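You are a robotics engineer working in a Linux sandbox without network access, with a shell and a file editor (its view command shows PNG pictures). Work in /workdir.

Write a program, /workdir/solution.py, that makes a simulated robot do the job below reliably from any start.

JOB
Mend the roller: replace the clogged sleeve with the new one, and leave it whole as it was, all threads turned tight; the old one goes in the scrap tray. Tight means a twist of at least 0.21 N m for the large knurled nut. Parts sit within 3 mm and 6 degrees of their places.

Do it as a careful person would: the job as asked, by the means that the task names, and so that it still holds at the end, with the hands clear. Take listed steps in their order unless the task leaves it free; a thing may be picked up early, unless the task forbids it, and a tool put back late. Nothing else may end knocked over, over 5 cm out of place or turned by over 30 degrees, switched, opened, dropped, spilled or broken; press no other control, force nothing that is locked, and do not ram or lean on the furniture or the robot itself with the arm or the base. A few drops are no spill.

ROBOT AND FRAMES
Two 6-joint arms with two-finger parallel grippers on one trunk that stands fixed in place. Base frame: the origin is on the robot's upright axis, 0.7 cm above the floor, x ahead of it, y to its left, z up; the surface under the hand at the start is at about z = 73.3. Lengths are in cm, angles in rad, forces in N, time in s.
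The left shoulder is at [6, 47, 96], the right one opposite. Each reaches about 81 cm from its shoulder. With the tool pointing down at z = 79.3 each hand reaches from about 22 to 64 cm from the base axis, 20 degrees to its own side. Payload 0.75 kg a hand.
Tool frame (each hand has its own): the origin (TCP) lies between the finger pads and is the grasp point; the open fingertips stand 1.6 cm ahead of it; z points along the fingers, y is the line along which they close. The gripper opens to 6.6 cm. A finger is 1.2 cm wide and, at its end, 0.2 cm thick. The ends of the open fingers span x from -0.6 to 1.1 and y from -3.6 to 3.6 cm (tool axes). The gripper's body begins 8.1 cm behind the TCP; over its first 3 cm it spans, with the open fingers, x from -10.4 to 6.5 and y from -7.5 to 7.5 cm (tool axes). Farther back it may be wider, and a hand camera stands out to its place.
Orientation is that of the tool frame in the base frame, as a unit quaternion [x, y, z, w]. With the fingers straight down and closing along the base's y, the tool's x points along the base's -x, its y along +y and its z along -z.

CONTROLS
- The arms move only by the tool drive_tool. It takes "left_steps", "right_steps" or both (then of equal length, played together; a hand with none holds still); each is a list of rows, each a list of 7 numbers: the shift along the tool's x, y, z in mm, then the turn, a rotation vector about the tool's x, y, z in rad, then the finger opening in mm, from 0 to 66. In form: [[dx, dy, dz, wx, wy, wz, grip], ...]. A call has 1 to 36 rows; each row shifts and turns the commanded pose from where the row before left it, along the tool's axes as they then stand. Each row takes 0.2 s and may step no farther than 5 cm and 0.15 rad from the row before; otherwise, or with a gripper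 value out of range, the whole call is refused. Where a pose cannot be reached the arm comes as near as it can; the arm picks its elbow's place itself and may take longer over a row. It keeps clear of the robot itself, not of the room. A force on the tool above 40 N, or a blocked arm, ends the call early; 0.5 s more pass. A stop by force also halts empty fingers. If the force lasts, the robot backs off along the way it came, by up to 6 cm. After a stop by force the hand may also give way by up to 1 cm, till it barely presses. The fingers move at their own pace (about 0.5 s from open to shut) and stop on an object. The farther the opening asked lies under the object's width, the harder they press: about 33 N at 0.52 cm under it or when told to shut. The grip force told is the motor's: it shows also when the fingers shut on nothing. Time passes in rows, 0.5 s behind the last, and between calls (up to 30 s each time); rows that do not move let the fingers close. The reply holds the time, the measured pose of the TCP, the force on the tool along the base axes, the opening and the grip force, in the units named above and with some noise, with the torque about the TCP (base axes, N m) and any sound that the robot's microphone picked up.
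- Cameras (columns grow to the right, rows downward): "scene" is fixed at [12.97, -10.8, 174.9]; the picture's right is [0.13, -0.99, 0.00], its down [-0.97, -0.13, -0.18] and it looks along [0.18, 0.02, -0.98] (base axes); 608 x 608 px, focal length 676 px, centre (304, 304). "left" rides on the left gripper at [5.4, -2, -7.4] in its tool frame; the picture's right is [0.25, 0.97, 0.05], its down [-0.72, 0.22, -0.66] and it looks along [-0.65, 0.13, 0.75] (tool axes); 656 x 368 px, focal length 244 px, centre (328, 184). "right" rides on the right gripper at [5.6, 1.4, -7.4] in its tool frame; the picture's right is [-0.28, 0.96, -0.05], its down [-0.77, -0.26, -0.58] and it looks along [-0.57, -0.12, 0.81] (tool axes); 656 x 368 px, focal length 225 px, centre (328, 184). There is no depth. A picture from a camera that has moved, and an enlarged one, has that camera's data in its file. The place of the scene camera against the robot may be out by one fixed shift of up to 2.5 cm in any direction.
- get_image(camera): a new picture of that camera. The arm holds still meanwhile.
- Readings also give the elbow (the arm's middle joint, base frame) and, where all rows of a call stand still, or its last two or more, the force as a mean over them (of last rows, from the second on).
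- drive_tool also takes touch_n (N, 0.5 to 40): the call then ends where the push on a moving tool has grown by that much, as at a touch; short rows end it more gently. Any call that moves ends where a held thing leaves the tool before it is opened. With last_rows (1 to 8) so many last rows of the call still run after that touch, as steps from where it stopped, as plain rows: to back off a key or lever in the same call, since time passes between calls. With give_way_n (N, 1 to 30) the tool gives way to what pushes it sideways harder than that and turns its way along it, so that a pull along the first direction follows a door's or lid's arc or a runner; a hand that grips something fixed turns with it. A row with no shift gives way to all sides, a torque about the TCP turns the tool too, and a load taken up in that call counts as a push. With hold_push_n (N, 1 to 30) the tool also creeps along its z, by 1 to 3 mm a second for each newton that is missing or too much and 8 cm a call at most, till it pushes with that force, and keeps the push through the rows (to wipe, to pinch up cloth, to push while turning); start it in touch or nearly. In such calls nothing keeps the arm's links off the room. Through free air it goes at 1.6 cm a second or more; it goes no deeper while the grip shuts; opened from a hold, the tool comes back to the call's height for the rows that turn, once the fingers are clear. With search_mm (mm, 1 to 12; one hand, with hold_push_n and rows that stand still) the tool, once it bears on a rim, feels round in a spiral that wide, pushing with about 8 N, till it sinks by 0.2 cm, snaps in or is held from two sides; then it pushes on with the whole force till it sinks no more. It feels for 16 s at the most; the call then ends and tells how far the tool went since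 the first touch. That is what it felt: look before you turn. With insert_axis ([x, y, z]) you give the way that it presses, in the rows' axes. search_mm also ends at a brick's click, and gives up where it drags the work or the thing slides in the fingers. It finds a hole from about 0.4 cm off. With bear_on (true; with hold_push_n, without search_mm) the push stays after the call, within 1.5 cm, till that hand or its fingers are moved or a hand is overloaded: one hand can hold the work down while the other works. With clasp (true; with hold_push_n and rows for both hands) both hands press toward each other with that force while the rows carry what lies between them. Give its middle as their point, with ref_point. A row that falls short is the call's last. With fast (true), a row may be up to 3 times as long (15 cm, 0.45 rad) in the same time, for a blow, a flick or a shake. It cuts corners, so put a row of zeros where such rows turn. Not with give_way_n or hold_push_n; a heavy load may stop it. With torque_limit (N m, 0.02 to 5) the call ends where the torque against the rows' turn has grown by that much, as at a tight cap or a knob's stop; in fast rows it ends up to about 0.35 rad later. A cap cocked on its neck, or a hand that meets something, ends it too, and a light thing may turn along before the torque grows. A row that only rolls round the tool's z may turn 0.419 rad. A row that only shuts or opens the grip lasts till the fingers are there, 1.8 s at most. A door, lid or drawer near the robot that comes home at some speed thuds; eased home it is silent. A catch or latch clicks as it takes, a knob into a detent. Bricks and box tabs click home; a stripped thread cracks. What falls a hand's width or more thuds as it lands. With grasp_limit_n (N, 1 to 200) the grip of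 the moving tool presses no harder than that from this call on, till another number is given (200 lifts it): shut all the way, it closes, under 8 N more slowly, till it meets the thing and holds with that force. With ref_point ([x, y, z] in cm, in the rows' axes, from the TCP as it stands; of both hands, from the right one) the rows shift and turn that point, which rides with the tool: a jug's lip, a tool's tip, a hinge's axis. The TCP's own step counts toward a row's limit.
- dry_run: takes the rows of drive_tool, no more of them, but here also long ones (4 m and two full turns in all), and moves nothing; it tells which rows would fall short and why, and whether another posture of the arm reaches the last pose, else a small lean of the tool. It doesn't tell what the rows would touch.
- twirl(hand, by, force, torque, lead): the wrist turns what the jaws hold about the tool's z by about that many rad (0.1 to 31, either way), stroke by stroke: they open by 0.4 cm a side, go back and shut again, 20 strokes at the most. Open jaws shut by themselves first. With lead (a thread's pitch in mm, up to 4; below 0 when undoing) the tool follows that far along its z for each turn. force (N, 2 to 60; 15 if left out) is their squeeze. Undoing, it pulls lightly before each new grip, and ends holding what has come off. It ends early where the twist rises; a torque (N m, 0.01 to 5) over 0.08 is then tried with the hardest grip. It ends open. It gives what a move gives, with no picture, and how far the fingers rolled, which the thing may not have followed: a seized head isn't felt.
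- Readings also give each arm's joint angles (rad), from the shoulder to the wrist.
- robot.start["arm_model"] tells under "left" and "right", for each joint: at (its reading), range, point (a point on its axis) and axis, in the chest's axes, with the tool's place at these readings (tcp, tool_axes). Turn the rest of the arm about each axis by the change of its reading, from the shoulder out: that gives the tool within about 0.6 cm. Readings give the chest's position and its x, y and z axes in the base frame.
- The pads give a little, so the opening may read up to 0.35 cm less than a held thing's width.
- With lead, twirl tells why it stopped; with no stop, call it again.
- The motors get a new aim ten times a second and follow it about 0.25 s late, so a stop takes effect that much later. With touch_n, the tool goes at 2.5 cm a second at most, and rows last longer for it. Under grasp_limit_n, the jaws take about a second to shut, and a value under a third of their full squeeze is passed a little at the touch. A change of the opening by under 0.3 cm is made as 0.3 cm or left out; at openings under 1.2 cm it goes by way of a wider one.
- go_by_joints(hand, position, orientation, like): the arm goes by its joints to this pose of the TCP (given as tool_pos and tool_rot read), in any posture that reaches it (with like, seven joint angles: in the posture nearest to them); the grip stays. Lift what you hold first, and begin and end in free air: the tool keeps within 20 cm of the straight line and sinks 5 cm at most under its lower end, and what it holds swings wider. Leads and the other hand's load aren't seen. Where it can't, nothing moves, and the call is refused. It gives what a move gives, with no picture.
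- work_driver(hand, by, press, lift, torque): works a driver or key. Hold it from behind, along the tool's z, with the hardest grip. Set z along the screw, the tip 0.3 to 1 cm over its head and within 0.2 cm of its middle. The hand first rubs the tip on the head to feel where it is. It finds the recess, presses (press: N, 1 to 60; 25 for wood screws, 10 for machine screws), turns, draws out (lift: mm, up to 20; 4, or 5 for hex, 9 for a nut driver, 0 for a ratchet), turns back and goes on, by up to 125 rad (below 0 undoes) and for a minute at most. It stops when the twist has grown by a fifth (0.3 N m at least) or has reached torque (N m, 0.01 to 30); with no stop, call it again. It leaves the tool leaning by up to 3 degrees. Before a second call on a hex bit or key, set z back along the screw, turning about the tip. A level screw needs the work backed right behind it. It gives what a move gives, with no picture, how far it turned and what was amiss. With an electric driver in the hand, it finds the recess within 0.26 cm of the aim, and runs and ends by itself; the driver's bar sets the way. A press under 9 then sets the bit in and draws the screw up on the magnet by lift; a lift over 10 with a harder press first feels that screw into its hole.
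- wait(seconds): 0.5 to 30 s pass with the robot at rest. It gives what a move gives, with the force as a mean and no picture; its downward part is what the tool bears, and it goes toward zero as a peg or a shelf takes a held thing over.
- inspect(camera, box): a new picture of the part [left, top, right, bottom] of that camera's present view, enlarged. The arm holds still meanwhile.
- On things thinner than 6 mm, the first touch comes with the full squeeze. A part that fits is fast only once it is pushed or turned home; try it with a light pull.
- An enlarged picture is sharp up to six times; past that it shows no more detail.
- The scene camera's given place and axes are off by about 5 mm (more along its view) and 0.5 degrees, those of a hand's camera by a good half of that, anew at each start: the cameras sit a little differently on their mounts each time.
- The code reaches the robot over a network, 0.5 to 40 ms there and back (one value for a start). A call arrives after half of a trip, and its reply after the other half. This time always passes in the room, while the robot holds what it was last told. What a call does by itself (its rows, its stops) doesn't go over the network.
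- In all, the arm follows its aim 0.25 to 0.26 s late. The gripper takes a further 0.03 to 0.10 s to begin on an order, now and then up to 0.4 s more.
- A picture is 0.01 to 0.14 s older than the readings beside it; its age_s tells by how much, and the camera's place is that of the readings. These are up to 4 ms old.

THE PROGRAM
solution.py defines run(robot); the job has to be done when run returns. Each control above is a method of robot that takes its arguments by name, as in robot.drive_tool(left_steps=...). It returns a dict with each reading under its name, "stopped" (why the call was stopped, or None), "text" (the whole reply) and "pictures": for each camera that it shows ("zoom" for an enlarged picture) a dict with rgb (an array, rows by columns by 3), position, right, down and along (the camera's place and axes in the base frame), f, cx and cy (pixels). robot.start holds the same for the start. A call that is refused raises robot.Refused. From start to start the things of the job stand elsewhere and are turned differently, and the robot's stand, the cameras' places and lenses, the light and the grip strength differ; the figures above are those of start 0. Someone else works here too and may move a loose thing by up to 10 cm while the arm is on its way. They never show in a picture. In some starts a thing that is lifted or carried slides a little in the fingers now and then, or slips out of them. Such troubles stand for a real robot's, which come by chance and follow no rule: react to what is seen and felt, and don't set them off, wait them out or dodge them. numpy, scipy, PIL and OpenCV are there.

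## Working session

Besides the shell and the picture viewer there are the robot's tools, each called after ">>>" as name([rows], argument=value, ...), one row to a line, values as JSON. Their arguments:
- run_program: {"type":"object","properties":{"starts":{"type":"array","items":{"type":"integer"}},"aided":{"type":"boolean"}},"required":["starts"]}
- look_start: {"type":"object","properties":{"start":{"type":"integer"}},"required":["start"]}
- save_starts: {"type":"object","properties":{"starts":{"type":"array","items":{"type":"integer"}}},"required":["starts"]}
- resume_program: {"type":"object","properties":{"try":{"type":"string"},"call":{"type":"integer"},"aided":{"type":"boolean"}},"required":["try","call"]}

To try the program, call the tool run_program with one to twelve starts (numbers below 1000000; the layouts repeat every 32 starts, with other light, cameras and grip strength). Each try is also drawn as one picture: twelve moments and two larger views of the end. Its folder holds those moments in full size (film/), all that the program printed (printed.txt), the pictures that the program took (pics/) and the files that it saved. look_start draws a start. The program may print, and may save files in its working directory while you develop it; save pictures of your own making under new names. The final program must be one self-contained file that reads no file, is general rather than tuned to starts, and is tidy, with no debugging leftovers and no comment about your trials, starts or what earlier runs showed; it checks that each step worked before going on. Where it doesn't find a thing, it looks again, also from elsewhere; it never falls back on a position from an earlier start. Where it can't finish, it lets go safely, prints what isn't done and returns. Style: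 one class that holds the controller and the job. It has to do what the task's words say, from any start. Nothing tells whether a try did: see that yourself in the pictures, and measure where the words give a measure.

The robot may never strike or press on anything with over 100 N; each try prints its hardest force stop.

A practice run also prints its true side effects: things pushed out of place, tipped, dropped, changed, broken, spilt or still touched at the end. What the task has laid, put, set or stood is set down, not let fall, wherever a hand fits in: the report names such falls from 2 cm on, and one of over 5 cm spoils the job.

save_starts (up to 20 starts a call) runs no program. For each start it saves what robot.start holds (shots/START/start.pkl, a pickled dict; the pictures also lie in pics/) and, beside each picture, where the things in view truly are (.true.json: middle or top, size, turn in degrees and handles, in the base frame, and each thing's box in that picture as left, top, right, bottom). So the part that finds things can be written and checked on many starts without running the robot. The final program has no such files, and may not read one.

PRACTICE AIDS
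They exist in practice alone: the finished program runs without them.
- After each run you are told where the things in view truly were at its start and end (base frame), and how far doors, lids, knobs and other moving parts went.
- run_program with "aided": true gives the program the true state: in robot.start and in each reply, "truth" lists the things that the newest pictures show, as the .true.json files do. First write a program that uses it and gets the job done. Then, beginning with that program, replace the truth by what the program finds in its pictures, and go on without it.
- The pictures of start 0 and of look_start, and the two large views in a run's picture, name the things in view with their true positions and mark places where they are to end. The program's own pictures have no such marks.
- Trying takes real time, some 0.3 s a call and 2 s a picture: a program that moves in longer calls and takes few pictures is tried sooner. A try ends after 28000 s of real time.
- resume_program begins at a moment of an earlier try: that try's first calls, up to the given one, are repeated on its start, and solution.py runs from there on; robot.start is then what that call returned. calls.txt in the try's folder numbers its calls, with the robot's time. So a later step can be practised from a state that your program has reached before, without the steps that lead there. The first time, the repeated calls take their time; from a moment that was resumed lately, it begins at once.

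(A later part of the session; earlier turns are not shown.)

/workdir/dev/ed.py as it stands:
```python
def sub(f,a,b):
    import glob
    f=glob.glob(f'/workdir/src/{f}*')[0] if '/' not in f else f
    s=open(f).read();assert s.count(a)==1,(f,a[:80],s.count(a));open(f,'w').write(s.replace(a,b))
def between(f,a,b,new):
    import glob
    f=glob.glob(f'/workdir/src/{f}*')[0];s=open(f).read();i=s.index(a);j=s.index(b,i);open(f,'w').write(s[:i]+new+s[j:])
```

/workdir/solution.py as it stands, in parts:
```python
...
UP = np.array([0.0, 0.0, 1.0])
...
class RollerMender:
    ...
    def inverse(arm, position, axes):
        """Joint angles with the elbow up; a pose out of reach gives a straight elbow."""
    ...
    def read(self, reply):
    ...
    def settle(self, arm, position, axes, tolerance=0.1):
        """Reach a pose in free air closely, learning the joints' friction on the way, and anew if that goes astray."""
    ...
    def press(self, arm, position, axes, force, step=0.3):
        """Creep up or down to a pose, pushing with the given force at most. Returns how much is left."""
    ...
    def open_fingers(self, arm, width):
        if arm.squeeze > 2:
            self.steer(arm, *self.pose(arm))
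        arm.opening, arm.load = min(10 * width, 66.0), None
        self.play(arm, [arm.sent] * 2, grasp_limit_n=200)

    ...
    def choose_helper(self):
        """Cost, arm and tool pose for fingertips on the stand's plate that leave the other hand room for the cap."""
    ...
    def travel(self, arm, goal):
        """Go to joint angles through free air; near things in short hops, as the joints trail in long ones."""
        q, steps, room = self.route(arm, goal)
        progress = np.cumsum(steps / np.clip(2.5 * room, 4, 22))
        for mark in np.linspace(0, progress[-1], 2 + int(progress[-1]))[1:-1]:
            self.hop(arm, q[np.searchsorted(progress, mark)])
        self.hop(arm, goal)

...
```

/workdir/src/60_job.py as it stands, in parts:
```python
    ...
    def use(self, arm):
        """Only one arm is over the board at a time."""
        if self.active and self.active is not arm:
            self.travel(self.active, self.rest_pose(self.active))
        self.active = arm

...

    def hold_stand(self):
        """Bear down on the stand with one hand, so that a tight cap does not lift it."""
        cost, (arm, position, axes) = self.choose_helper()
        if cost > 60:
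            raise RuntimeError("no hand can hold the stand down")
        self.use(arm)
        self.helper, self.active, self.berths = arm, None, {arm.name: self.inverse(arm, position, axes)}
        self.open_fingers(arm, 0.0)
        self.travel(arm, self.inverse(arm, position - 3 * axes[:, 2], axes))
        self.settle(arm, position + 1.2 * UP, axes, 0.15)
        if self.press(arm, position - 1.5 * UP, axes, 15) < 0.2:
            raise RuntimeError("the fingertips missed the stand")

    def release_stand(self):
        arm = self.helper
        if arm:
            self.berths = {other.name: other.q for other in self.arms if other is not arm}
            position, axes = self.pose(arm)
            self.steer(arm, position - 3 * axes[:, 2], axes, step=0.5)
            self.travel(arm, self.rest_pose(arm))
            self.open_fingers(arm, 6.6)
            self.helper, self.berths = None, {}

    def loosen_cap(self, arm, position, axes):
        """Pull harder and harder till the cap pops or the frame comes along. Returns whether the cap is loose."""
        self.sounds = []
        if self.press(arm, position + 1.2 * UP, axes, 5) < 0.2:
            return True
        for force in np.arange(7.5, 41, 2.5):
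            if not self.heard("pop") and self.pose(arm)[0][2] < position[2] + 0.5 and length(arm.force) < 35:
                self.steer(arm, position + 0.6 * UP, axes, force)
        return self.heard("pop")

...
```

>>> run_program(starts=[157,162,143,73,44,102,3,16,23,24], aided=true)

```text
start 157: the program ran to its end; ended at 267 s after 216 calls; force stops 0; side effects: none; picture: runs/051_start157/film.png
truly, at the start (base frame, cm): blue end disc middle [38.4, 4.3, 80.0], turned -89.0 degrees; new sleeve middle [35.8, -13.1, 79.9], turned 164.0 degrees; blue end disc middle [38.4, 4.3, 89.2], turned -89.0 degrees; steel bush middle [38.3, 4.3, 90.8], turned -89.0 degrees; large knurled nut middle [38.4, 4.3, 92.3], turned -89.0 degrees; black tip cap middle [38.4, 4.3, 94.5], turned -89.0 degrees; clogged sleeve middle [38.4, 4.3, 84.6], turned -89.0 degrees; scrap top [25.8, -15.6, 75.7], turned 85.0 degrees; paint roller frame middle [38.2, 11.6, 84.9], turned -89.0 degrees; scrap tray middle [25.8, -15.6, 76.5], turned 85.0 degrees; roller job board middle [34.9, 1.8, 74.8], turned -95.0 degrees; roller leaflet middle [67.8, 9.2, 87.6], turned -84.0 degrees
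truly, at the end (base frame, cm): blue end disc middle [37.9, 3.0, 80.0], turned -90.0 degrees; new sleeve middle [35.8, -13.2, 79.9], turned 164.0 degrees; blue end disc middle [37.9, 3.0, 89.2], turned -90.0 degrees; steel bush middle [37.9, 3.1, 90.8], turned -90.0 degrees; large knurled nut middle [37.9, 3.1, 92.3], turned -90.0 degrees; black tip cap middle [29.1, -3.9, 76.1], turned -124.0 degrees; clogged sleeve middle [37.9, 3.0, 84.6], turned -90.0 degrees; scrap top [25.8, -15.6, 75.7], turned 85.0 degrees; roller job board middle [34.9, 1.8, 74.8], turned -95.0 degrees; scrap tray middle [25.8, -15.6, 76.5], turned 85.0 degrees; paint roller frame middle [37.9, 10.3, 84.9], turned -90.0 degrees; roller leaflet middle [67.8, 9.2, 87.6], turned -84.0 degrees
park: the cap does not come off #94
CAP PARKED 1

start 162: the program ran to its end; ended at 165 s after 124 calls; force stops 0; side effects: none; picture: runs/051_start162/film.png
truly, at the start (base frame, cm): blue end disc middle [39.7, 1.8, 79.9], turned -79.0 degrees; new sleeve middle [45.0, -8.2, 79.8], turned 89.0 degrees; blue end disc middle [39.7, 1.8, 89.5], turned -79.0 degrees; steel bush middle [39.7, 1.8, 91.2], turned -79.0 degrees; large knurled nut middle [39.8, 1.8, 92.8], turned -79.0 degrees; black tip cap middle [39.8, 1.8, 95.1], turned -79.0 degrees; clogged sleeve middle [39.7, 1.8, 84.7], turned -79.0 degrees; scrap top [26.4, -20.7, 75.3], turned 87.0 degrees; paint roller frame middle [38.3, 9.2, 85.0], turned -79.0 degrees; scrap tray middle [26.4, -20.7, 76.1], turned 87.0 degrees; roller job board middle [32.9, -1.6, 74.4], turned -90.0 degrees; roller leaflet middle [64.0, 7.0, 87.3], turned -88.0 degrees
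truly, at the end (base frame, cm): blue end disc middle [39.7, 1.8, 79.9], turned -79.0 degrees; new sleeve middle [45.0, -8.2, 79.8], turned 89.0 degrees; blue end disc middle [39.7, 1.8, 89.5], turned -79.0 degrees; steel bush middle [39.7, 1.8, 91.2], turned -79.0 degrees; large knurled nut middle [39.7, 1.7, 92.8], turned -79.0 degrees; black tip cap middle [29.2, -1.2, 75.8], turned -76.0 degrees; clogged sleeve middle [39.7, 1.8, 84.7], turned -79.0 degrees; scrap top [26.4, -20.7, 75.3], turned 87.0 degrees; roller job board middle [32.9, -1.6, 74.4], turned -90.0 degrees; paint roller frame middle [38.2, 9.2, 85.0], turned -79.0 degrees; scrap tray middle [26.4, -20.7, 76.1], turned 87.0 degrees; roller leaflet middle [64.0, 7.0, 87.3], turned -88.0 degrees
CAP PARKED 0

start 143: the program ran to its end; ended at 171 s after 132 calls; force stops 0; side effects: none; picture: runs/051_start143/film.png
truly, at the start (base frame, cm): blue end disc middle [39.1, -0.3, 80.9], turned -81.0 degrees; new sleeve middle [45.1, -21.4, 80.8], turned -49.0 degrees; blue end disc middle [39.1, -0.3, 91.1], turned -81.0 degrees; steel bush middle [39.1, -0.3, 92.9], turned -81.0 degrees; large knurled nut middle [39.1, -0.3, 94.7], turned 174.0 degrees; black tip cap middle [39.1, -0.3, 97.0], turned -81.0 degrees; clogged sleeve middle [39.1, -0.3, 86.0], turned -81.0 degrees; scrap top [30.1, -16.7, 76.0], turned 99.0 degrees; scrap tray middle [30.1, -16.7, 76.7], turned 99.0 degrees; paint roller frame middle [37.8, 7.7, 86.3], turned -81.0 degrees; roller job board middle [36.4, 0.5, 75.1], turned -86.0 degrees
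truly, at the end (base frame, cm): blue end disc middle [39.7, -0.3, 80.9], turned -79.0 degrees; new sleeve middle [45.1, -21.4, 80.8], turned -49.0 degrees; blue end disc middle [39.6, -0.2, 91.1], turned -80.0 degrees; steel bush middle [39.6, -0.3, 92.9], turned -84.0 degrees; large knurled nut middle [39.6, -0.3, 94.7], turned 176.0 degrees; black tip cap middle [28.7, -4.1, 76.6], turned -61.0 degrees; clogged sleeve middle [39.7, -0.3, 86.0], turned -79.0 degrees; scrap top [30.1, -16.7, 76.0], turned 99.0 degrees; roller job board middle [36.4, 0.5, 75.1], turned -86.0 degrees; scrap tray middle [30.1, -16.7, 76.7], turned 99.0 degrees; paint roller frame middle [38.1, 7.6, 86.3], turned -79.0 degrees; roller leaflet middle [65.4, 7.8, 87.9], turned -89.0 degrees
CAP PARKED 0

start 73: the program ran to its end; ended at 260 s after 204 calls; force stops 0; side effects: none; picture: runs/051_start73/film.png
truly, at the start (base frame, cm): blue end disc middle [41.1, -9.1, 80.0], turned -86.0 degrees; new sleeve middle [50.3, -20.5, 80.0], turned -135.0 degrees; blue end disc middle [41.1, -9.1, 89.4], turned -86.0 degrees; steel bush middle [41.1, -9.1, 91.0], turned -86.0 degrees; large knurled nut middle [41.1, -9.1, 92.8], turned -33.0 degrees; black tip cap middle [41.1, -9.1, 94.8], turned -86.0 degrees; clogged sleeve middle [41.1, -9.1, 84.7], turned -86.0 degrees; scrap top [27.7, -29.2, 75.6], turned 92.0 degrees; paint roller frame middle [40.6, -1.7, 85.0], turned -86.0 degrees; roller job board middle [35.7, -9.2, 74.8], turned -91.0 degrees; scrap tray middle [27.7, -29.2, 76.4], turned 92.0 degrees
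truly, at the end (base frame, cm): blue end disc middle [41.1, -9.3, 80.0], turned -86.0 degrees; new sleeve middle [50.3, -20.5, 80.0], turned -135.0 degrees; blue end disc middle [41.1, -9.3, 89.4], turned -86.0 degrees; steel bush middle [41.1, -9.3, 91.0], turned -86.0 degrees; large knurled nut middle [41.1, -9.3, 92.8], turned -33.0 degrees; black tip cap middle [39.8, -19.9, 76.1], turned -33.0 degrees; clogged sleeve middle [41.1, -9.3, 84.7], turned -86.0 degrees; scrap top [27.7, -29.2, 75.6], turned 92.0 degrees; roller job board middle [35.7, -9.2, 74.8], turned -91.0 degrees; scrap tray middle [27.7, -29.2, 76.4], turned 92.0 degrees; paint roller frame middle [40.6, -1.9, 85.0], turned -86.0 degrees; roller leaflet middle [69.6, -11.6, 87.6], turned -78.0 degrees
park: the cap does not come off #89
CAP PARKED 1

start 44: the program ran to its end; ended at 273 s after 216 calls; force stops 0; side effects: none; picture: runs/051_start44/film.png
truly, at the start (base frame, cm): blue end disc middle [45.0, -7.7, 79.1], turned -84.0 degrees; new sleeve middle [48.4, -32.2, 79.0], turned -174.0 degrees; blue end disc middle [45.0, -7.7, 88.5], turned -84.0 degrees; steel bush middle [45.0, -7.7, 90.1], turned -84.0 degrees; large knurled nut middle [45.0, -7.7, 91.7], turned -84.0 degrees; black tip cap middle [45.0, -7.7, 93.9], turned -84.0 degrees; clogged sleeve middle [45.0, -7.7, 83.8], turned -84.0 degrees; scrap top [30.6, -27.1, 74.6], turned 84.0 degrees; paint roller frame middle [44.3, -0.3, 84.0], turned -84.0 degrees; scrap tray middle [30.6, -27.1, 75.4], turned 84.0 degrees; roller job board middle [40.9, -8.3, 73.8], turned -96.0 degrees
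truly, at the end (base frame, cm): new sleeve middle [48.4, -32.2, 79.0], turned -174.0 degrees; blue end disc middle [44.9, -7.9, 88.5], turned -85.0 degrees; steel bush middle [44.9, -7.9, 90.1], turned -85.0 degrees; large knurled nut middle [44.9, -7.9, 91.7], turned -85.0 degrees; black tip cap middle [45.8, -19.3, 75.1], turned -33.0 degrees; clogged sleeve middle [44.9, -7.9, 83.8], turned -85.0 degrees; scrap top [30.6, -27.1, 74.6], turned 84.0 degrees; roller job board middle [40.9, -8.3, 73.8], turned -96.0 degrees; scrap tray middle [30.6, -27.1, 75.4], turned 84.0 degrees; paint roller frame middle [44.2, -0.5, 84.0], turned -85.0 degrees; roller leaflet middle [76.1, -2.3, 86.6], turned -86.0 degrees
park: the cap does not come off #89
CAP PARKED 1

start 102: the program ran to its end; ended at 161 s after 121 calls; force stops 0; side effects: none; picture: runs/051_start102/film.png
truly, at the start (base frame, cm): blue end disc middle [36.4, 3.9, 80.0], turned -93.0 degrees; new sleeve middle [41.8, -12.4, 79.9], turned 100.0 degrees; blue end disc middle [36.4, 3.9, 90.0], turned -93.0 degrees; steel bush middle [36.4, 3.9, 91.7], turned -93.0 degrees; large knurled nut middle [36.4, 3.9, 93.3], turned -93.0 degrees; black tip cap middle [36.4, 3.9, 95.7], turned -93.0 degrees; clogged sleeve middle [36.4, 3.9, 85.0], turned -93.0 degrees; scrap top [27.2, -16.8, 75.2], turned 78.0 degrees; paint roller frame middle [36.8, 11.8, 85.2], turned -93.0 degrees; scrap tray middle [27.2, -16.8, 76.0], turned 78.0 degrees; roller job board middle [33.8, 1.5, 74.3], turned -93.0 degrees
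truly, at the end (base frame, cm): blue end disc middle [36.4, 3.9, 80.0], turned -93.0 degrees; new sleeve middle [41.8, -12.4, 79.9], turned 100.0 degrees; blue end disc middle [36.4, 3.9, 90.0], turned -93.0 degrees; steel bush middle [36.4, 3.9, 91.7], turned -93.0 degrees; large knurled nut middle [36.3, 3.9, 93.3], turned -93.0 degrees; black tip cap middle [30.0, -4.5, 75.7], turned -117.0 degrees; clogged sleeve middle [36.4, 3.9, 85.0], turned -93.0 degrees; scrap top [27.2, -16.8, 75.2], turned 78.0 degrees; roller job board middle [33.8, 1.5, 74.3], turned -93.0 degrees; scrap tray middle [27.2, -16.8, 76.0], turned 78.0 degrees; paint roller frame middle [36.8, 11.8, 85.2], turned -93.0 degrees; roller leaflet middle [67.1, 8.3, 87.2], turned -91.0 degrees
CAP PARKED 0

start 3: the program ran to its end; ended at 187 s after 145 calls; force stops 0; side effects: none; picture: runs/051_start3/film.png
truly, at the start (base frame, cm): blue end disc middle [40.6, 3.8, 80.5], turned -85.0 degrees; new sleeve middle [49.3, -3.4, 80.4], turned 74.0 degrees; blue end disc middle [40.6, 3.8, 90.6], turned -85.0 degrees; steel bush middle [40.6, 3.8, 92.4], turned -85.0 degrees; large knurled nut middle [40.6, 3.8, 94.0], turned -85.0 degrees; black tip cap middle [40.6, 3.8, 96.4], turned -85.0 degrees; clogged sleeve middle [40.6, 3.8, 85.6], turned -85.0 degrees; scrap top [36.3, -14.7, 75.6], turned -93.0 degrees; paint roller frame middle [39.9, 11.8, 85.8], turned -85.0 degrees; scrap tray middle [36.3, -14.7, 76.4], turned -93.0 degrees; roller job board middle [35.6, 1.8, 74.8], turned -92.0 degrees
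truly, at the end (base frame, cm): blue end disc middle [40.6, 3.8, 80.5], turned -85.0 degrees; new sleeve middle [49.3, -3.4, 80.4], turned 74.0 degrees; blue end disc middle [40.6, 3.8, 90.6], turned -85.0 degrees; steel bush middle [40.6, 3.8, 92.4], turned -85.0 degrees; large knurled nut middle [40.6, 3.8, 94.0], turned -85.0 degrees; black tip cap middle [29.5, 1.9, 76.2], turned -92.0 degrees; clogged sleeve middle [40.6, 3.8, 85.6], turned -85.0 degrees; scrap top [36.3, -14.7, 75.6], turned -93.0 degrees; roller job board middle [35.6, 1.8, 74.8], turned -92.0 degrees; paint roller frame middle [39.8, 11.8, 85.8], turned -85.0 degrees; scrap tray middle [36.3, -14.7, 76.4], turned -93.0 degrees; roller leaflet middle [71.9, 13.0, 87.6], turned -99.0 degrees
CAP PARKED 0

start 16: the program ran to its end; ended at 185 s after 142 calls; force stops 0; side effects: none; picture: runs/051_start16/film.png
truly, at the start (base frame, cm): blue end disc middle [51.0, 14.8, 81.0], turned -68.0 degrees; new sleeve middle [52.7, -0.1, 80.9], turned -61.0 degrees; blue end disc middle [51.0, 14.8, 91.6], turned -68.0 degrees; steel bush middle [51.0, 14.8, 93.5], turned -68.0 degrees; large knurled nut middle [51.0, 14.8, 95.2], turned -68.0 degrees; black tip cap middle [51.0, 14.8, 97.7], turned -68.0 degrees; clogged sleeve middle [51.0, 14.8, 86.3], turned -68.0 degrees; scrap top [37.3, -4.8, 75.9], turned 105.0 degrees; paint roller frame middle [47.8, 22.5, 86.6], turned -68.0 degrees
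truly, at the end (base frame, cm): blue end disc middle [51.0, 14.8, 81.0], turned -68.0 degrees; new sleeve middle [52.7, -0.1, 80.9], turned -61.0 degrees; blue end disc middle [51.0, 14.8, 91.6], turned -68.0 degrees; steel bush middle [51.0, 14.8, 93.5], turned -68.0 degrees; large knurled nut middle [51.0, 14.8, 95.2], turned -67.0 degrees; black tip cap middle [39.2, 11.5, 76.5], turned -75.0 degrees; clogged sleeve middle [51.0, 14.8, 86.3], turned -68.0 degrees; scrap top [37.3, -4.8, 75.9], turned 105.0 degrees; roller job board middle [45.2, 13.2, 75.1], turned -87.0 degrees; paint roller frame middle [47.8, 22.5, 86.6], turned -68.0 degrees; scrap tray middle [37.3, -4.8, 76.8], turned 105.0 degrees; roller leaflet middle [77.0, 20.3, 87.9], turned -93.0 degrees
CAP PARKED 0

start 23: the program ran to its end; ended at 185 s after 143 calls; force stops 0; side effects: none; picture: runs/051_start23/film.png
truly, at the start (base frame, cm): new sleeve middle [49.9, -16.6, 80.3], turned -19.0 degrees; blue end disc middle [42.8, 6.5, 90.4], turned -83.0 degrees; steel bush middle [42.8, 6.5, 92.1], turned -83.0 degrees; large knurled nut middle [42.8, 6.5, 94.0], turned 120.0 degrees; black tip cap middle [42.8, 6.5, 96.2], turned -83.0 degrees; clogged sleeve middle [42.8, 6.5, 85.4], turned -83.0 degrees; scrap top [32.8, -14.7, 75.5], turned 91.0 degrees; scrap tray middle [32.8, -14.7, 76.4], turned 91.0 degrees; paint roller frame middle [41.9, 14.3, 85.6], turned -83.0 degrees; roller job board middle [38.3, 5.8, 74.7], turned -86.0 degrees
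truly, at the end (base frame, cm): blue end disc middle [42.8, 6.4, 80.4], turned -83.0 degrees; new sleeve middle [49.9, -16.6, 80.3], turned -19.0 degrees; blue end disc middle [42.8, 6.4, 90.4], turned -83.0 degrees; steel bush middle [42.8, 6.4, 92.1], turned -83.0 degrees; large knurled nut middle [42.8, 6.4, 94.0], turned 120.0 degrees; black tip cap middle [30.6, 5.6, 76.1], turned -98.0 degrees; clogged sleeve middle [42.8, 6.4, 85.4], turned -83.0 degrees; scrap top [32.8, -14.7, 75.5], turned 91.0 degrees; roller job board middle [38.3, 5.8, 74.7], turned -86.0 degrees; paint roller frame middle [41.8, 14.3, 85.6], turned -83.0 degrees; scrap tray middle [32.8, -14.7, 76.4], turned 91.0 degrees; roller leaflet middle [74.2, 17.6, 87.5], turned -67.0 degrees
CAP PARKED 0

start 24: the program ran to its end; ended at 196 s after 145 calls; force stops 0; side effects: none; picture: runs/051_start24/film.png
truly, at the start (base frame, cm): blue end disc middle [42.5, 7.9, 80.5], turned -54.0 degrees; new sleeve middle [57.9, 4.2, 80.4], turned -79.0 degrees; blue end disc middle [42.5, 7.9, 91.0], turned -54.0 degrees; steel bush middle [42.5, 7.9, 92.8], turned -54.0 degrees; large knurled nut middle [42.5, 7.9, 94.5], turned -54.0 degrees; black tip cap middle [42.5, 7.9, 97.0], turned -54.0 degrees; clogged sleeve middle [42.5, 7.9, 85.7], turned -54.0 degrees; scrap top [49.0, -10.8, 75.4], turned 132.0 degrees; paint roller frame middle [37.6, 14.6, 86.0], turned -54.0 degrees; roller job board middle [40.5, 5.9, 74.6], turned -43.0 degrees; roller leaflet middle [55.4, 35.1, 87.5], turned -40.0 degrees; scrap tray middle [49.0, -10.8, 76.2], turned 132.0 degrees
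truly, at the end (base frame, cm): blue end disc middle [42.5, 7.8, 80.5], turned -54.0 degrees; new sleeve middle [57.9, 4.2, 80.4], turned -79.0 degrees; blue end disc middle [42.5, 7.8, 91.0], turned -54.0 degrees; steel bush middle [42.5, 7.8, 92.8], turned -54.0 degrees; large knurled nut middle [42.5, 7.8, 94.5], turned -54.0 degrees; black tip cap middle [31.3, 1.3, 76.1], turned -63.0 degrees; clogged sleeve middle [42.5, 7.8, 85.7], turned -54.0 degrees; scrap top [49.0, -10.9, 75.4], turned 132.0 degrees; roller job board middle [40.5, 5.9, 74.6], turned -43.0 degrees; paint roller frame middle [37.6, 14.5, 86.0], turned -54.0 degrees; scrap tray middle [49.0, -10.9, 76.2], turned 132.0 degrees; roller leaflet middle [55.4, 35.1, 87.5], turned -40.0 degrees
CAP PARKED 0
```

```bash
cd /workdir/runs; for s in 157 44; do echo == $s; sed -n '/>park/,$p' 051_start$s/out.txt | grep -v -E "accept|choose_grip|check_hold" | cut -c1-150 | head -75; done
```

```text
== 157
>park cap #68 t107.5
 settle left [38.87  3.73 97.13] 0.15 = #72+1 e[ 0.   0.6 -0.6] F[ 1. -1.  4.] w6.60
 settle left [38.98  3.61 96.  ] = #75+1 e[-0.1 -0.4 -1.1] F[1. 1. 4.] w3.29
 press left [38.98  3.61 95.4 ] 5 =-0.05 #76+1 e[ 0.6  0.4 -0.5] F[ 11. -13.   2.] w3.29
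 shut_fingers left cap = #77+2 w1.58 34N
  press left [38.98  3.61 96.6 ] 5 =1.20 #79+3 e[ -1.    0.3 -12. ] F[ 1. -1. -8.] w1.58
       pull 7.5 z95.49 [ -2.9   4.7 -13.5] helper None
       pull 10.0 z95.63 [  1.7  -2.2 -13.8] helper None
       pull 12.5 z95.63 [ -2.4   3.3 -17.9] helper None
       pull 15.0 z95.65 [  4.3  -3.2 -15.6] helper None
       pull 17.5 z95.73 [ -5.2   7.3 -22.1] helper None
       pull 20.0 z95.84 [  0.6   0.5 -20.2] helper None
       pull 22.5 z95.84 [  7.2  -7.  -18.8] helper None
       pull 25.0 z95.84 [  9.9 -10.5 -18.7] helper None
       pull 27.5 z95.86 [  6.3  -6.8 -21.8] helper None
       pull 30.0 z95.88 [  7.2  -6.8 -24.1] helper None
       pull 32.5 z95.89 [ 15.6 -16.  -21.7] helper None
       pull 35.0 z96.26 [ 15.5 -15.9 -22. ] helper None
 loosen_cap left [38.98  3.61 95.4 ] =False #79+15 
park RAISED the cap does not come off
Trouble: the cap does not come off.
>release_stand  #95 t135.3
>free_hand  #95 t135.3
>release_stand  #99 t140.6
>locate axle #99 t140.6
>release_stand  #110 t154.2
>locate tray #110 t154.2
>release_stand  #124 t169.5
>locate cap #124 t169.5
 >is_on_axle cap #124 t169.5
>release_stand  #138 t185.6
>park cap #138 t185.6
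 >hold_stand  #138 t185.6
  choose_helper  =(3.38 (right [34.86  0.27 77.45])) #138+0 
  settle right [34.86  0.27 78.65] 0.15 = #147+2 e[-0.2 -1.  -0.7] F[-3. -8. -0.] w0.00
  press right [34.86  0.27 75.95] 15 =2.35 #149+8 e[ 1.   1.5 23.5] F[-2. -7. 20.] w0.00
 settle left [38.43  2.43 97.07] 0.15 = #164+1 e[0.1 0.3 0.5] F[ 1. -2.  4.] w6.57
 settle left [38.54  2.3  95.91] = #167+1 e[ 0.2 -0.2  0.1] F[ 1. -1.  4.] w3.25
 press left [38.54  2.3  95.31] 5 =0.04 #168+2 e[-0.1 -0.5  0.4] F[  8. -12.   3.] w3.25
 shut_fingers left cap = #170+2 w1.58 33N
      ! 174 225.8 heard: pop
  press left [38.54  2.3  96.51] 5 =0.05 #172+4 e[-0.3 -0.2 -0.5] F[-10.  14.  -4.] w1.55
 loosen_cap left [38.54  2.3  95.31] =True #172+4 
 press left [38.54  2.3  96.51] 15 =0.05 #176+0 e[-0.3 -0.2 -0.5] F[-10.  14.  -4.] w1.55
 press left [38.54  2.3  97.35] 12.50 =0.01 #176+3 e[ 0.3 -1.3 -0.1] F[  6. -10.   0.] w1.55
 >release_stand  #181 t230.5
 settle left [29.53 -4.71 78.53] 0.20 = #202+1 e[ 0.4  0.3 -0.3] F[ 2. -0.  3.] w1.55
 press left [29.53 -4.71 75.03] 7.50 =1.76 #203+8 e[ 0.3  1.3 17.6] F[-2.  4. 15.] w1.55
>release_stand  #217 t267.0
>unscrew  #217 t267.0
real 636 s cpu 75 rss 247
== 44
>park cap #68 t108.5
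 settle right [44.76 -8.27 96.62] 0.15 = #72+1 e[ 0.6  0.5 -0. ] F[1. 1. 4.] w6.59
 settle right [44.88 -8.14 95.47] = #75+2 e[-1.  -0.4  0.1] F[-1. -0. -0.] w3.31
 press right [44.88 -8.14 94.87] 5 =-0.07 #77+4 e[-0.8 -0.4 -0.7] F[3. 3. 3.] w3.31
 shut_fingers right cap = #81+2 w1.61 33N
  press right [44.88 -8.14 96.07] 5 =1.34 #83+3 e[ -0.9  -0.7 -13.4] F[-8. -7. -9.] w1.61
       pull 7.5 z95.02 [-12.3 -11.2 -19.5] helper None
       pull 10.0 z95.07 [-10.5  -8.8 -19.5] helper None
       pull 12.5 z95.47 [ -1.7   0.8 -15.1] helper None
 loosen_cap right [44.88 -8.14 94.87] =False #83+6 
park RAISED the cap does not come off
Trouble: the cap does not come off.
>release_stand  #90 t132.4
>free_hand  #90 t132.4
>release_stand  #94 t137.4
>locate axle #94 t137.4
>release_stand  #105 t151.4
>locate tray #105 t151.4
>release_stand  #119 t166.3
>locate cap #119 t166.3
 >is_on_axle cap #119 t166.3
>release_stand  #136 t186.7
>park cap #136 t186.7
 >hold_stand  #136 t186.7
  choose_helper  =(4.02 (left [40.5  -4.77 76.3 ])) #136+0 
  settle left [40.5  -4.77 77.5 ] 0.15 = #144+2 e[ 0.2 -0.7  0.8] F[-2.  6.  2.] w0.00
  press left [40.5  -4.77 74.8 ] 15 =2.34 #146+8 e[ 1.2 -1.8 23.4] F[ 1. -2. 18.] w0.00
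 settle right [44.67 -8.53 96.59] 0.15 = #160+1 e[ 0.4 -0.7 -1. ] F[1. 2. 4.] w6.59
 settle right [44.81 -8.55 95.46] = #163+2 e[-0.2  0.3 -0.2] F[-5. -5.  1.] w3.31
 press right [44.81 -8.55 94.86] 5 =-0.22 #165+3 e[ 0.1 -1.1 -2.2] F[4. 5. 3.] w3.31
 shut_fingers right cap = #168+2 w1.58 32N
  press right [44.81 -8.55 96.06] 5 =1.42 #170+3 e[ -0.1  -0.2 -14.2] F[-1. -4. -8.] w1.58
      ! 173 227.4 heard: pop
       pull 7.5 z96.43 [12.2 13.8  2.5] helper (array([ 1. , -1.7, 19.1]), array([40.63, -4.94, 77.14]))
 loosen_cap right [44.81 -8.55 94.86] =True #170+4 
 press right [44.81 -8.55 96.06] 15 =-0.05 #174+2 e[-0.5 -1.2 -0.5] F[-11. -13.  -4.] w1.58
 press right [44.81 -8.55 96.92] 12.50 =0.03 #176+5 e[ 0.4  0.1 -0.3] F[ 4.  6. -2.] w1.58
 >release_stand  #183 t235.1
 settle right [ 45.32 -19.77  77.38] 0.20 = #197+2 e[-0.3  0.1 -0.7] F[-3. -2.  2.] w1.58
 press right [ 45.32 -19.77  73.88] 7.50 =1.81 #199+12 e[ 2.4  0.9 18.1] F[-5. -3. 14.] w1.58
>release_stand  #217 t272.8
>unscrew  #217 t272.8
real 647 s cpu 78 rss 248
```

```bash
cd /workdir/runs; for s in 162 143 73 102 3 16 23 24; do echo == $s; grep -A4 ">hold_stand" 051_start$s/out.txt | grep press | cut -c1-150;  grep -E "pull|heard|loosen" 051_start$s/out.txt | tail -4 | cut -c1-150; done
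```

```text
== 162
       pull 10.0 z96.01 [ -9.3  13.6 -20.7] helper None
      ! 90 131.5 heard: pop
       pull 12.5 z98.75 [  7.7 -10.   -0.6] helper None
 loosen_cap left [40.13  2.13 95.85] =True #85+6 
== 143
       pull 27.5 z98.34 [  6.8  11.1 -22.9] helper None
      ! 95 135.5 heard: pop
       pull 30.0 z101.96 [ 3.3  3.3 -3.6] helper None
 loosen_cap right [40.07 -0.45 98.1 ] =True #83+13 
== 73
       pull 7.5 z95.79 [ -2.7  -3.  -16.4] helper (array([ 1.3, -4. , 19.4]), array([36.69, -5.85, 77.83]))
      ! 167 221.8 heard: pop
       pull 10.0 z96.03 [-0.6 -2.  -4.9] helper (array([ 1.6, -5.5, 18.2]), array([36.69, -5.85, 77.83]))
 loosen_cap right [40.96 -9.42 95.7 ] =True #163+5 
== 102
       pull 12.5 z96.75 [  4.8  -5.3 -17.8] helper None
      ! 88 129.8 heard: pop
       pull 15.0 z99.25 [ 0.1 -0.6 -5. ] helper None
 loosen_cap left [36.17  3.81 96.46] =True #82+7 
== 3
  press right [37.02  0.47 75.94] 15 =2.45 #79+8 e[ 1.5  0.7 24.5] F[-2. -5. 19.] w0.00
      ! 107 150.1 heard: pop
       pull 7.5 z98.73 [ 0.9 -1.8 -4.4] helper (array([-1.9, -4.4, 19.5]), array([37.15,  0.52, 78.39]))
 loosen_cap left [40.74  3.11 97.39] =True #104+4 
== 16
      ! 105 146.4 heard: pop
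       pull 7.5 z100.13 [ 5.9 -3.9 -3.1] helper (array([-2.8, -2.9, 20.1]), array([48.34, 10.01, 78.26]))
 loosen_cap left [51.27 14.44 98.65] =True #102+4 
== 23
       pull 7.5 z97.49 [ -5.7   5.2 -16. ] helper (array([ 0. , -0.3, 19.1]), array([40.87,  2.28, 78.21]))
      ! 105 147.1 heard: pop
       pull 10.0 z99.40 [-0.9  1.8 -4.1] helper (array([ 0.3, -0.8, 18.1]), array([40.88,  2.27, 78.2 ]))
 loosen_cap left [43.81  5.8  97.42] =True #101+5 
== 24
      ! 106 157.1 heard: pop
 loosen_cap left [43.12  7.68 97.84] =True #104+6 
```

```bash
cd /workdir/dev; grep -n "41, 2.5\|no hand can hold" ../src/60_job.py; python3 - <<'E'
from ed import *
between('60','    def hold_stand(self):','    def release_stand(self):','''    def hold_stand(self):
        """Bear down on the stand with one hand, if there is room for it, so that a tight cap does not lift it."""
        cost, (arm, position, axes) = self.choose_helper()
        if cost > 60:
            return
        self.use(arm)
        self.helper, self.active, self.berths = arm, None, {arm.name: self.inverse(arm, position, axes)}
        self.doubtful = ["axle", "tray", "new sleeve"]  # unless the hand arrives as planned
        self.open_fingers(arm, 0.0)
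        self.travel(arm, self.inverse(arm, position - 3 * axes[:, 2], axes))
        self.settle(arm, position + 1.2 * UP, axes, 0.15)
        if self.press(arm, position - 1.5 * UP, axes, 15) < 0.2:
            raise RuntimeError("the fingertips missed the stand")
        self.doubtful = []

''')
sub('60','np.arange(7.5, 41, 2.5)','np.arange(7.5, 41 if self.setbacks["cap"] else 18, 2.5)')
E
sh build.sh; cd ..; python3 - <<'E'
import ast,re
s=open('solution.py').read();t=ast.parse(s)
print('lines',s.count('\n'),'max',max(map(len,s.split('\n'))),'classes',[n.name for n in t.body if isinstance(n,ast.ClassDef)])
names=[n.name for n in ast.walk(t) if isinstance(n,ast.FunctionDef)]+[x.id for n in t.body if isinstance(n,ast.Assign) for g in n.targets for x in ast.walk(g) if isinstance(x,ast.Name)]+[a.asname or a.name for n in t.body if isinstance(n,(ast.Import,ast.ImportFrom)) for a in n.names]
print('unused',[n for n in names if len(re.findall(r'\b'+n+r'\b',s))<2])
print(re.findall(r'.*(?:open\(|pickle|truth|/workdir|print\().*',s))
E
cp solution.py dev/final_052.py; cp -r src dev/src_052; cat src/45_find.py
```

```text
46:            raise RuntimeError("no hand can hold the stand down")
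70:        for force in np.arange(7.5, 41, 2.5):
lines 1572 max 120 classes ['RollerMender']
unused ['run', '__init__']
['            print(f"Trouble: {trouble}.")', '                return print("The roller is mended, and the old sleeve is in the scrap tray.")', '        print("Not done:", ", ".join(undone) or "draw the hands back")']

    # ------------------------------------------------------------------ finding things

    def likeness(self, views, name, height, earlier=()):
        """Map of how much the pictures show a thing's hue at a height, and differ from earlier ones if given."""
        total, count = np.zeros(MAP_SHAPE, np.float32), np.full(MAP_SHAPE, 3.0 if earlier else 0.5, np.float32)
        leeway = np.maximum(0.35, np.abs(HUES[name]) / 2)
        for view, old_view in zip_longest(views, earlier):
            picture, shown = self.from_above(view, height)
            level = np.log(picture + np.float32(6))
            alike = np.exp(-length((level[..., ::2] - level[..., 1:2] - HUES[name]) / leeway) ** 2)
            if old_view:
                old_picture, was_shown = self.from_above(old_view, height)
                now, then = (cv2.GaussianBlur(np.log(each + np.float32(12)), (0, 0), 1)
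                             for each in (picture, old_picture))
                change = now - now.clip(cv2.erode(then, np.ones((5, 5))), cv2.dilate(then, np.ones((5, 5))))
                alike, shown = (0.2 + alike) * np.tanh(2 * length(change)), shown * was_shown
            total += shown * alike
            count += shown
        return total / count

    def blobs(self, likeness, radius, count, possible=True):
        """The spots on the board's level where a map stands out most against its surroundings."""
        inner, outer = (cv2.blur(likeness, (int(width * radius / MAP_CELL),) * 2) for width in (1.7, 3.2))
        contrast = np.where(possible, inner - 0.8 * outer, -1)
        for _ in range(count):
            cell = cv2.minMaxLoc(contrast)[3]
            cv2.circle(contrast, cell, int((1 + radius) / MAP_CELL), -1, -1)
            yield map_points(np.array(cell, float), self.board)

    def best_guess(self, views, guesses, reaches, **freedom):
        """Fit each guess, a list of bodies, roughly, and the better ones finely. Returns merit and bodies."""
        guesses = sorted(guesses, key=lambda bodies: -self.fit(views, bodies, reaches[:1], **freedom))[:4]
        return max(((self.fit(views, bodies, reaches, **freedom), bodies) for bodies in guesses),
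                   key=lambda each: each[0])

    def accept(self, merit, bodies, least):
        """Take over fitted poses if the fit is good enough."""
        if merit >= least:
            for body in bodies:
                vars(self.things.setdefault(body.name, body)).update(vars(body))
        return merit >= least

    def rollers(self, spots):
        """Guesses of the roller standing at the spots, with and without a sleeve that is in doubt."""
        scale = self.things["axle"].size[2] if self.measured else 1.0
        stacks = [self.stack] + [[name] for name in self.doubtful if "sleeve" in name and not self.stack]
        return [[make_body(name, spot + ROUND[name][2] * scale * UP, scale) for name in ["axle", "lower disc", *stack]]
                for spot, stack in product(spots, stacks)]

    def find_frame(self, views, least=0.1):
        """Find the axle by the colours on it or around its last place, and the stand's direction by its plate."""
        if self.measured:
            spots = [self.things["stand"].foot + [x, y, 0] for x, y in product(np.linspace(-10, 10, 9), repeat=2)]
        else:
            spots = self.blobs(self.likeness(views, "disc", self.board + 16)
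                               + self.likeness(views, "old sleeve", self.board + 9), 2.4, 4)
        merit, roller = self.best_guess(views, self.rollers(spots), (1.8, 0.8, 0.5), scale=0.04 * (not self.measured),
                                        shift=(0.8, 0.8, 0.1 if self.measured else 0.6))
        scale = roller[0].size[2]
        base = roller[0].foot - ROUND["axle"][2] * scale * UP
        guesses = [[make_body("stand", base, scale, axes)] for axes in about(2, np.arange(0, 6.2, 0.13))]
        plate_merit, (plate,) = self.best_guess(views, guesses, (2.0, 1.0, 0.8), shift=0.3, spin=0.06 * UP, scale=0.02)
        stand = make_body("stand", base, scale, plate.axes)
        return self.accept(min(merit, plate_merit - 0.18), roller + [stand], least)

    def find_tray(self, views):
        sizes = dict(scale=0.04, stretch=0.04)
        points = map_grid(self.board)
        possible = (inset(self.board_rim, points) > 2) & (distance(self.things["stand"], points) > 3)
        spots = self.blobs(self.likeness(views, "tray", self.board + 1), 6.0, 5, possible)
        guesses = [[make_body("tray", spot, axes=about(2, yaw))] for spot in spots for yaw in np.arange(0, 3.1, 0.39)]
        rough = self.best_guess(views, guesses, (2.5, 1.2, 0.7), shift=(1, 1, 0), spin=0.2 * UP, **sizes)[1][0]
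        guesses = [[make_body("tray", rough.foot + [x, y, 0], axes=about(2, yaw) @ rough.axes)]
                   for x, y, yaw in product(range(-2, 3), range(-2, 3), (0, np.pi / 2))]
        return self.accept(*self.best_guess(views, guesses, (1.1, 0.7, 0.7), shift=(0.5, 0.5, 0.1), spin=0.02 * UP,
                                            **sizes), 0.19)

    def find_sleeve(self, views):
        name = "new sleeve"
        likeness = sum(self.likeness(views, name, self.board + height) for height in (3, 8))
        spots = self.blobs(likeness, 2.7, 4, inset(self.board_rim, map_grid(self.board)) > -6)
        guesses = [[make_body(name, spot, self.things["axle"].size[2])] for spot in spots]
        return self.accept(*self.best_guess(views, guesses, (2.0, 0.8, 0.5), shift=(1, 1, 0.3)), 0.15)

    def find_board(self, views):
        """Find the outline of the board under the stand: first as a whole, then edge by edge."""
        stand = self.things["stand"]
        freedom = dict(shift=(1.5, 1.5, 0), spin=0.05 * UP, scale=0.03, stretch=0.03)
        guesses = [[make_body("board", stand.foot + stand.axes @ [x, y, 0], axes=about(2, yaw) @ stand.axes)]
                   for x, y, yaw in product((-4, 0), np.linspace(-7.5, 7.5, 6), np.linspace(-0.3, 0.3, 5))]
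        merit, (board,) = self.best_guess(views, guesses, (3.5, 2.0, 1.0), **freedom)
        for way, side in product(np.eye(3)[:2], (-1, 1)):
            guesses = [[make_body("board", board.foot + side * step * board.axes @ way,
                                  board.size + step * way / (way @ RIMS["board"]), board.axes)]
                       for step in np.linspace(-3, 3, 13)]
            merit, (board,) = self.best_guess(views, guesses, (1.0,), **freedom)
        self.board_rim = board if merit > 0.21 + np.abs(board.size - 1).max() / 2 else None
        return self.board_rim

    def look_over(self):
        """Calibrate the arms, and find the things of the job and places for setting parts down."""
        self.use(None)
        self.things = {}
        self.overview = views = self.survey(4.0 if self.overview else 0.0)
        if np.median(self.calibrate(views).reshape(2, -1), 1).min() < 15:
            raise RuntimeError("the pictures of the bench do not agree")
        if not all(find(views) for find in (self.find_frame, self.find_board, self.find_sleeve, self.find_tray)):
            raise RuntimeError("the roller, its board, the new sleeve and the tray are not all in sight")
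        stand, rim = self.things["stand"], self.board_rim
        self.board = stand.foot[2]
        points = map_grid(self.board)[::13, ::13]
        toward_leaflet = (points - rim.foot) @ rim.axes[:, 1] * np.sign(rim.foot @ rim.axes[:, 1])
        self.spots = points[(inset(rim, points) > 4) & (toward_leaflet < 6) & (distance(stand, points) < 16)]

    # ------------------------------------------------------------------ close looks

    def frame(self):
        return [self.things[name] for name in ["axle", "lower disc", "stand", *self.stack]]

    def seat(self, name):
        """Where a part's foot belongs, and how far it rises to be clear of the axle."""
        axle = self.things["axle"]
        height = (ROUND[name][2] - ROUND["axle"][2]) * axle.size[2]
        return axle.foot + height * UP, extent(axle)[1] - height + 1.2

    def track(self, views, bodies, least=0.18, **freedom):
        """Fit bodies that are about where they were thought to be."""
        tries = [[copy(body) for body in bodies] for _ in range(3)]
        merits = [self.fit(views, each, (reach, 0.3, 0.2), **freedom) for each, reach in zip(tries, (1.4, 0.8, 0.4))]
        return self.accept(max(merits), tries[np.argmax(merits)], least)

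    def observe(self, arm, part):
        """Look closely at a part or at the frame that it sits on."""
        radius, height = extent(part)
        view = self.snap(arm, part.foot + 0.8 * height * part.axes[:, 2], radius + 3)
        if part.name in self.stack and part.name != "nut":
            found = self.track([view], self.frame(), 0.13, shift=0.4)
        else:
            found = self.track([view], [part], shift=0.4, spin=0.1 * (abs(part.axes[2, 2]) < 0.9))
        if not found:
            raise RuntimeError(f"the {part.name} is not where it was")
        if part.name in self.stack:
            for body in self.frame():
                body.foot = np.r_[part.foot[:2], body.foot[2]]

    def check_hold(self, arm):
        """See how the load sits in the fingers, in which it may have slid or swung."""
        part = arm.load
        view = self.snap(arm, middle(part), length(extent(part)) + 1.5)
        position, axes = view.tool
        freedom = dict(shift=(0.3, 0.02, 0.5), spin=(0, 0.08, 0), axes=axes)
        steady = self.track([view], [part], 0.15, **freedom)
        if not steady:
            pinch = position + GRIPS[part.name][1] * axes[:, 2]
            guesses = [[make_body(part.name, pinch + swing @ (part.foot - pinch), part.size[2], swing @ part.axes)]
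                       for swing in turn(np.outer(np.linspace(-1.2, 1.2, 17), axes[:, 1]))]
            self.accept(*self.best_guess([view], guesses, (0.8, 0.3, 0.2), **freedom), 0.24)
        arm.hold = (part.foot - position) @ axes, axes.T @ part.axes
        if not steady:
            raise RuntimeError(f"the {part.name} sits askew in the fingers")

    # ------------------------------------------------------------------ looking again

    def revisit(self, view, *zoom):
        """Take a new picture from where an earlier one was taken."""
        self.use(view.arm)
        self.travel(view.arm, self.true_angles(view.arm, view.q))
        return self.snap(view.arm, *zoom)

    def in_turn(self, views):
        return sorted(views, key=lambda view: (view.arm is not self.active, view.arm.name))

    def look_at(self, name, point, radius):
        """Enlarged pictures of a place, from three overview postures that lie apart and have it in plain sight."""
        ring = point + 0.6 * radius * about(2, np.arange(8) * np.pi / 4)[..., 0]
        others = [body for body in self.things.values() if body.name != name and distance(body, point) > 0.5]
        chosen = []

        def hindrance(view):
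            pixels = project(view, ring[None]).clip(-9, 9999).astype(np.float32)
            shown = cv2.remap(self.open_pixels(view, 0.04), pixels, None, cv2.INTER_NEAREST)[0] > 0
            for body in others:
                shown &= distance(body, np.linspace(ring, view.place, 30)).min(0) > 0
            repeats = sum(2 * np.exp(-length(view.place - other.place) / 3) for other in chosen)
            return length(point - view.place) / 60 - shown.mean() + repeats

        for _ in range(3):
            chosen.append(min(self.overview, key=hindrance))
        return [self.revisit(view, point, radius) for view in self.in_turn(chosen)]

    @staticmethod
    def resting_poses(part, spot, upright):
        """A part standing near a spot, or else fallen over in all the ways that it can."""
        radius, height = extent(part)
        poses = [(0.0, 0.0)]
        if not upright:
            alike_ends = part.profile[0, 0] == part.profile[-1, 0]
            poses = list(product([np.pi / 2], 1.77 + np.arange(0, 3.1 if alike_ends else 6.2, 0.39)))
            if part.name in ("disc", "nut"):
                poses += [(np.pi, 0.0), *product([1.0], np.arange(0, 6.2, 0.52))]
        for (tilt, yaw), slide in product(poses, (-3, 0, 3) if height > 3 * radius and not upright else [0]):
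            axes = about(2, yaw) @ about(1, tilt)
            body = make_body(part.name, spot + (slide - height / 2) * axes[:, 2], part.size[2], axes)
            body.foot += (spot[2] - lowest(body)) * UP
            yield [body]

    def recognise(self, part, spot):
        """See whether a part rests near a spot, and how."""
        radius, height = extent(part)
        views = self.look_at(part.name, spot + height / 3 * UP, radius + 2 + height / 3)
        found = []
        for upright in (True, False):
            guesses = self.resting_poses(part, spot, upright)
            merit, bodies = self.best_guess(views, guesses, (0.8 + height / 5, 0.6, 0.4), shift=(0.8, 0.8, 0.4),
                                            spin=0.1 * (not upright))
            sunk = self.board - lowest(bodies[0])
            found.append(((merit + 0.02 * upright - 0.07 * max(sunk, 0)) * (abs(sunk) < 1.4), bodies))
        return self.accept(*max(found, key=lambda each: each[0]), 0.23)

    def is_in_place(self, name):
        """See whether a thing is where it is thought to be."""
        body = self.things[name]
        if name == "tray":
            views = self.look_at(name, body.foot + UP, 10)
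            return self.accept(*self.best_guess(views, [[copy(body)]], (1.2, 0.7), shift=(0.5, 0.5, 0.1)), 0.25)
        if name == "axle":
            stand, views = self.things["stand"], self.look_at(name, body.foot + (10 if self.stack else 4) * UP, 9)
            merit, roller = self.best_guess(views, self.rollers([stand.foot]), (1.2, 0.6, 0.4), shift=(0.5, 0.5, 0.1))
            base = np.r_[roller[0].foot[:2], stand.foot[2]]
            return self.accept(merit, roller + [make_body("stand", base, stand.size[2], stand.axes)], 0.12)
        return self.recognise(body, np.r_[middle(body)[:2], self.board])

    def is_on_axle(self, name):
        """See whether a part has slid down the axle."""
        part = self.things[name]
        its_turn = len(self.stack) == (ORDER.index(name) if name in ORDER else 0)
        if not its_turn or distance(self.things["axle"], middle(part)) > 12:
            return False
        guesses = [[make_body(name, self.seat(name)[0] + gap * UP, part.size[2])] for gap in (0, 0.4, 0.8, 1.2)]
        views = self.look_at(name, middle(*guesses[1]), 3 + extent(part)[1] / 2)
        return self.accept(*self.best_guess(views, guesses, (0.6, 0.4, 0.4), shift=(0.15, 0.15, 0.2)), 0.18)

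    def search(self, name):
        """Go over the whole bench again for a thing."""
        earlier = self.in_turn(self.overview)
        views = [self.revisit(view) for view in earlier]
        if name in ("axle", "tray"):
            return self.find_tray(views) if name == "tray" else self.find_frame(views)
        part = self.things[name]
        radius, height = extent(part)
        level = self.board + min(radius, height / 2)
        likeness = self.likeness(views, name, level, earlier)
        for body in self.things.values():
            if body.profile is not None and body.name not in self.doubtful:
                likeness[distance(body, map_grid(level)) < 0.7] = 0
        return any(self.recognise(part, spot) for spot in self.blobs(likeness, radius + 0.2, 5))

    def locate(self, name):
        """Make sure of a thing's place."""
        if name in GRIPS and self.is_on_axle(name):
            self.stack.append(name)
        elif not self.is_in_place(name) and not self.search(name):
            raise RuntimeError(f"the {name} is nowhere in sight")
        self.doubtful.remove(name)
```

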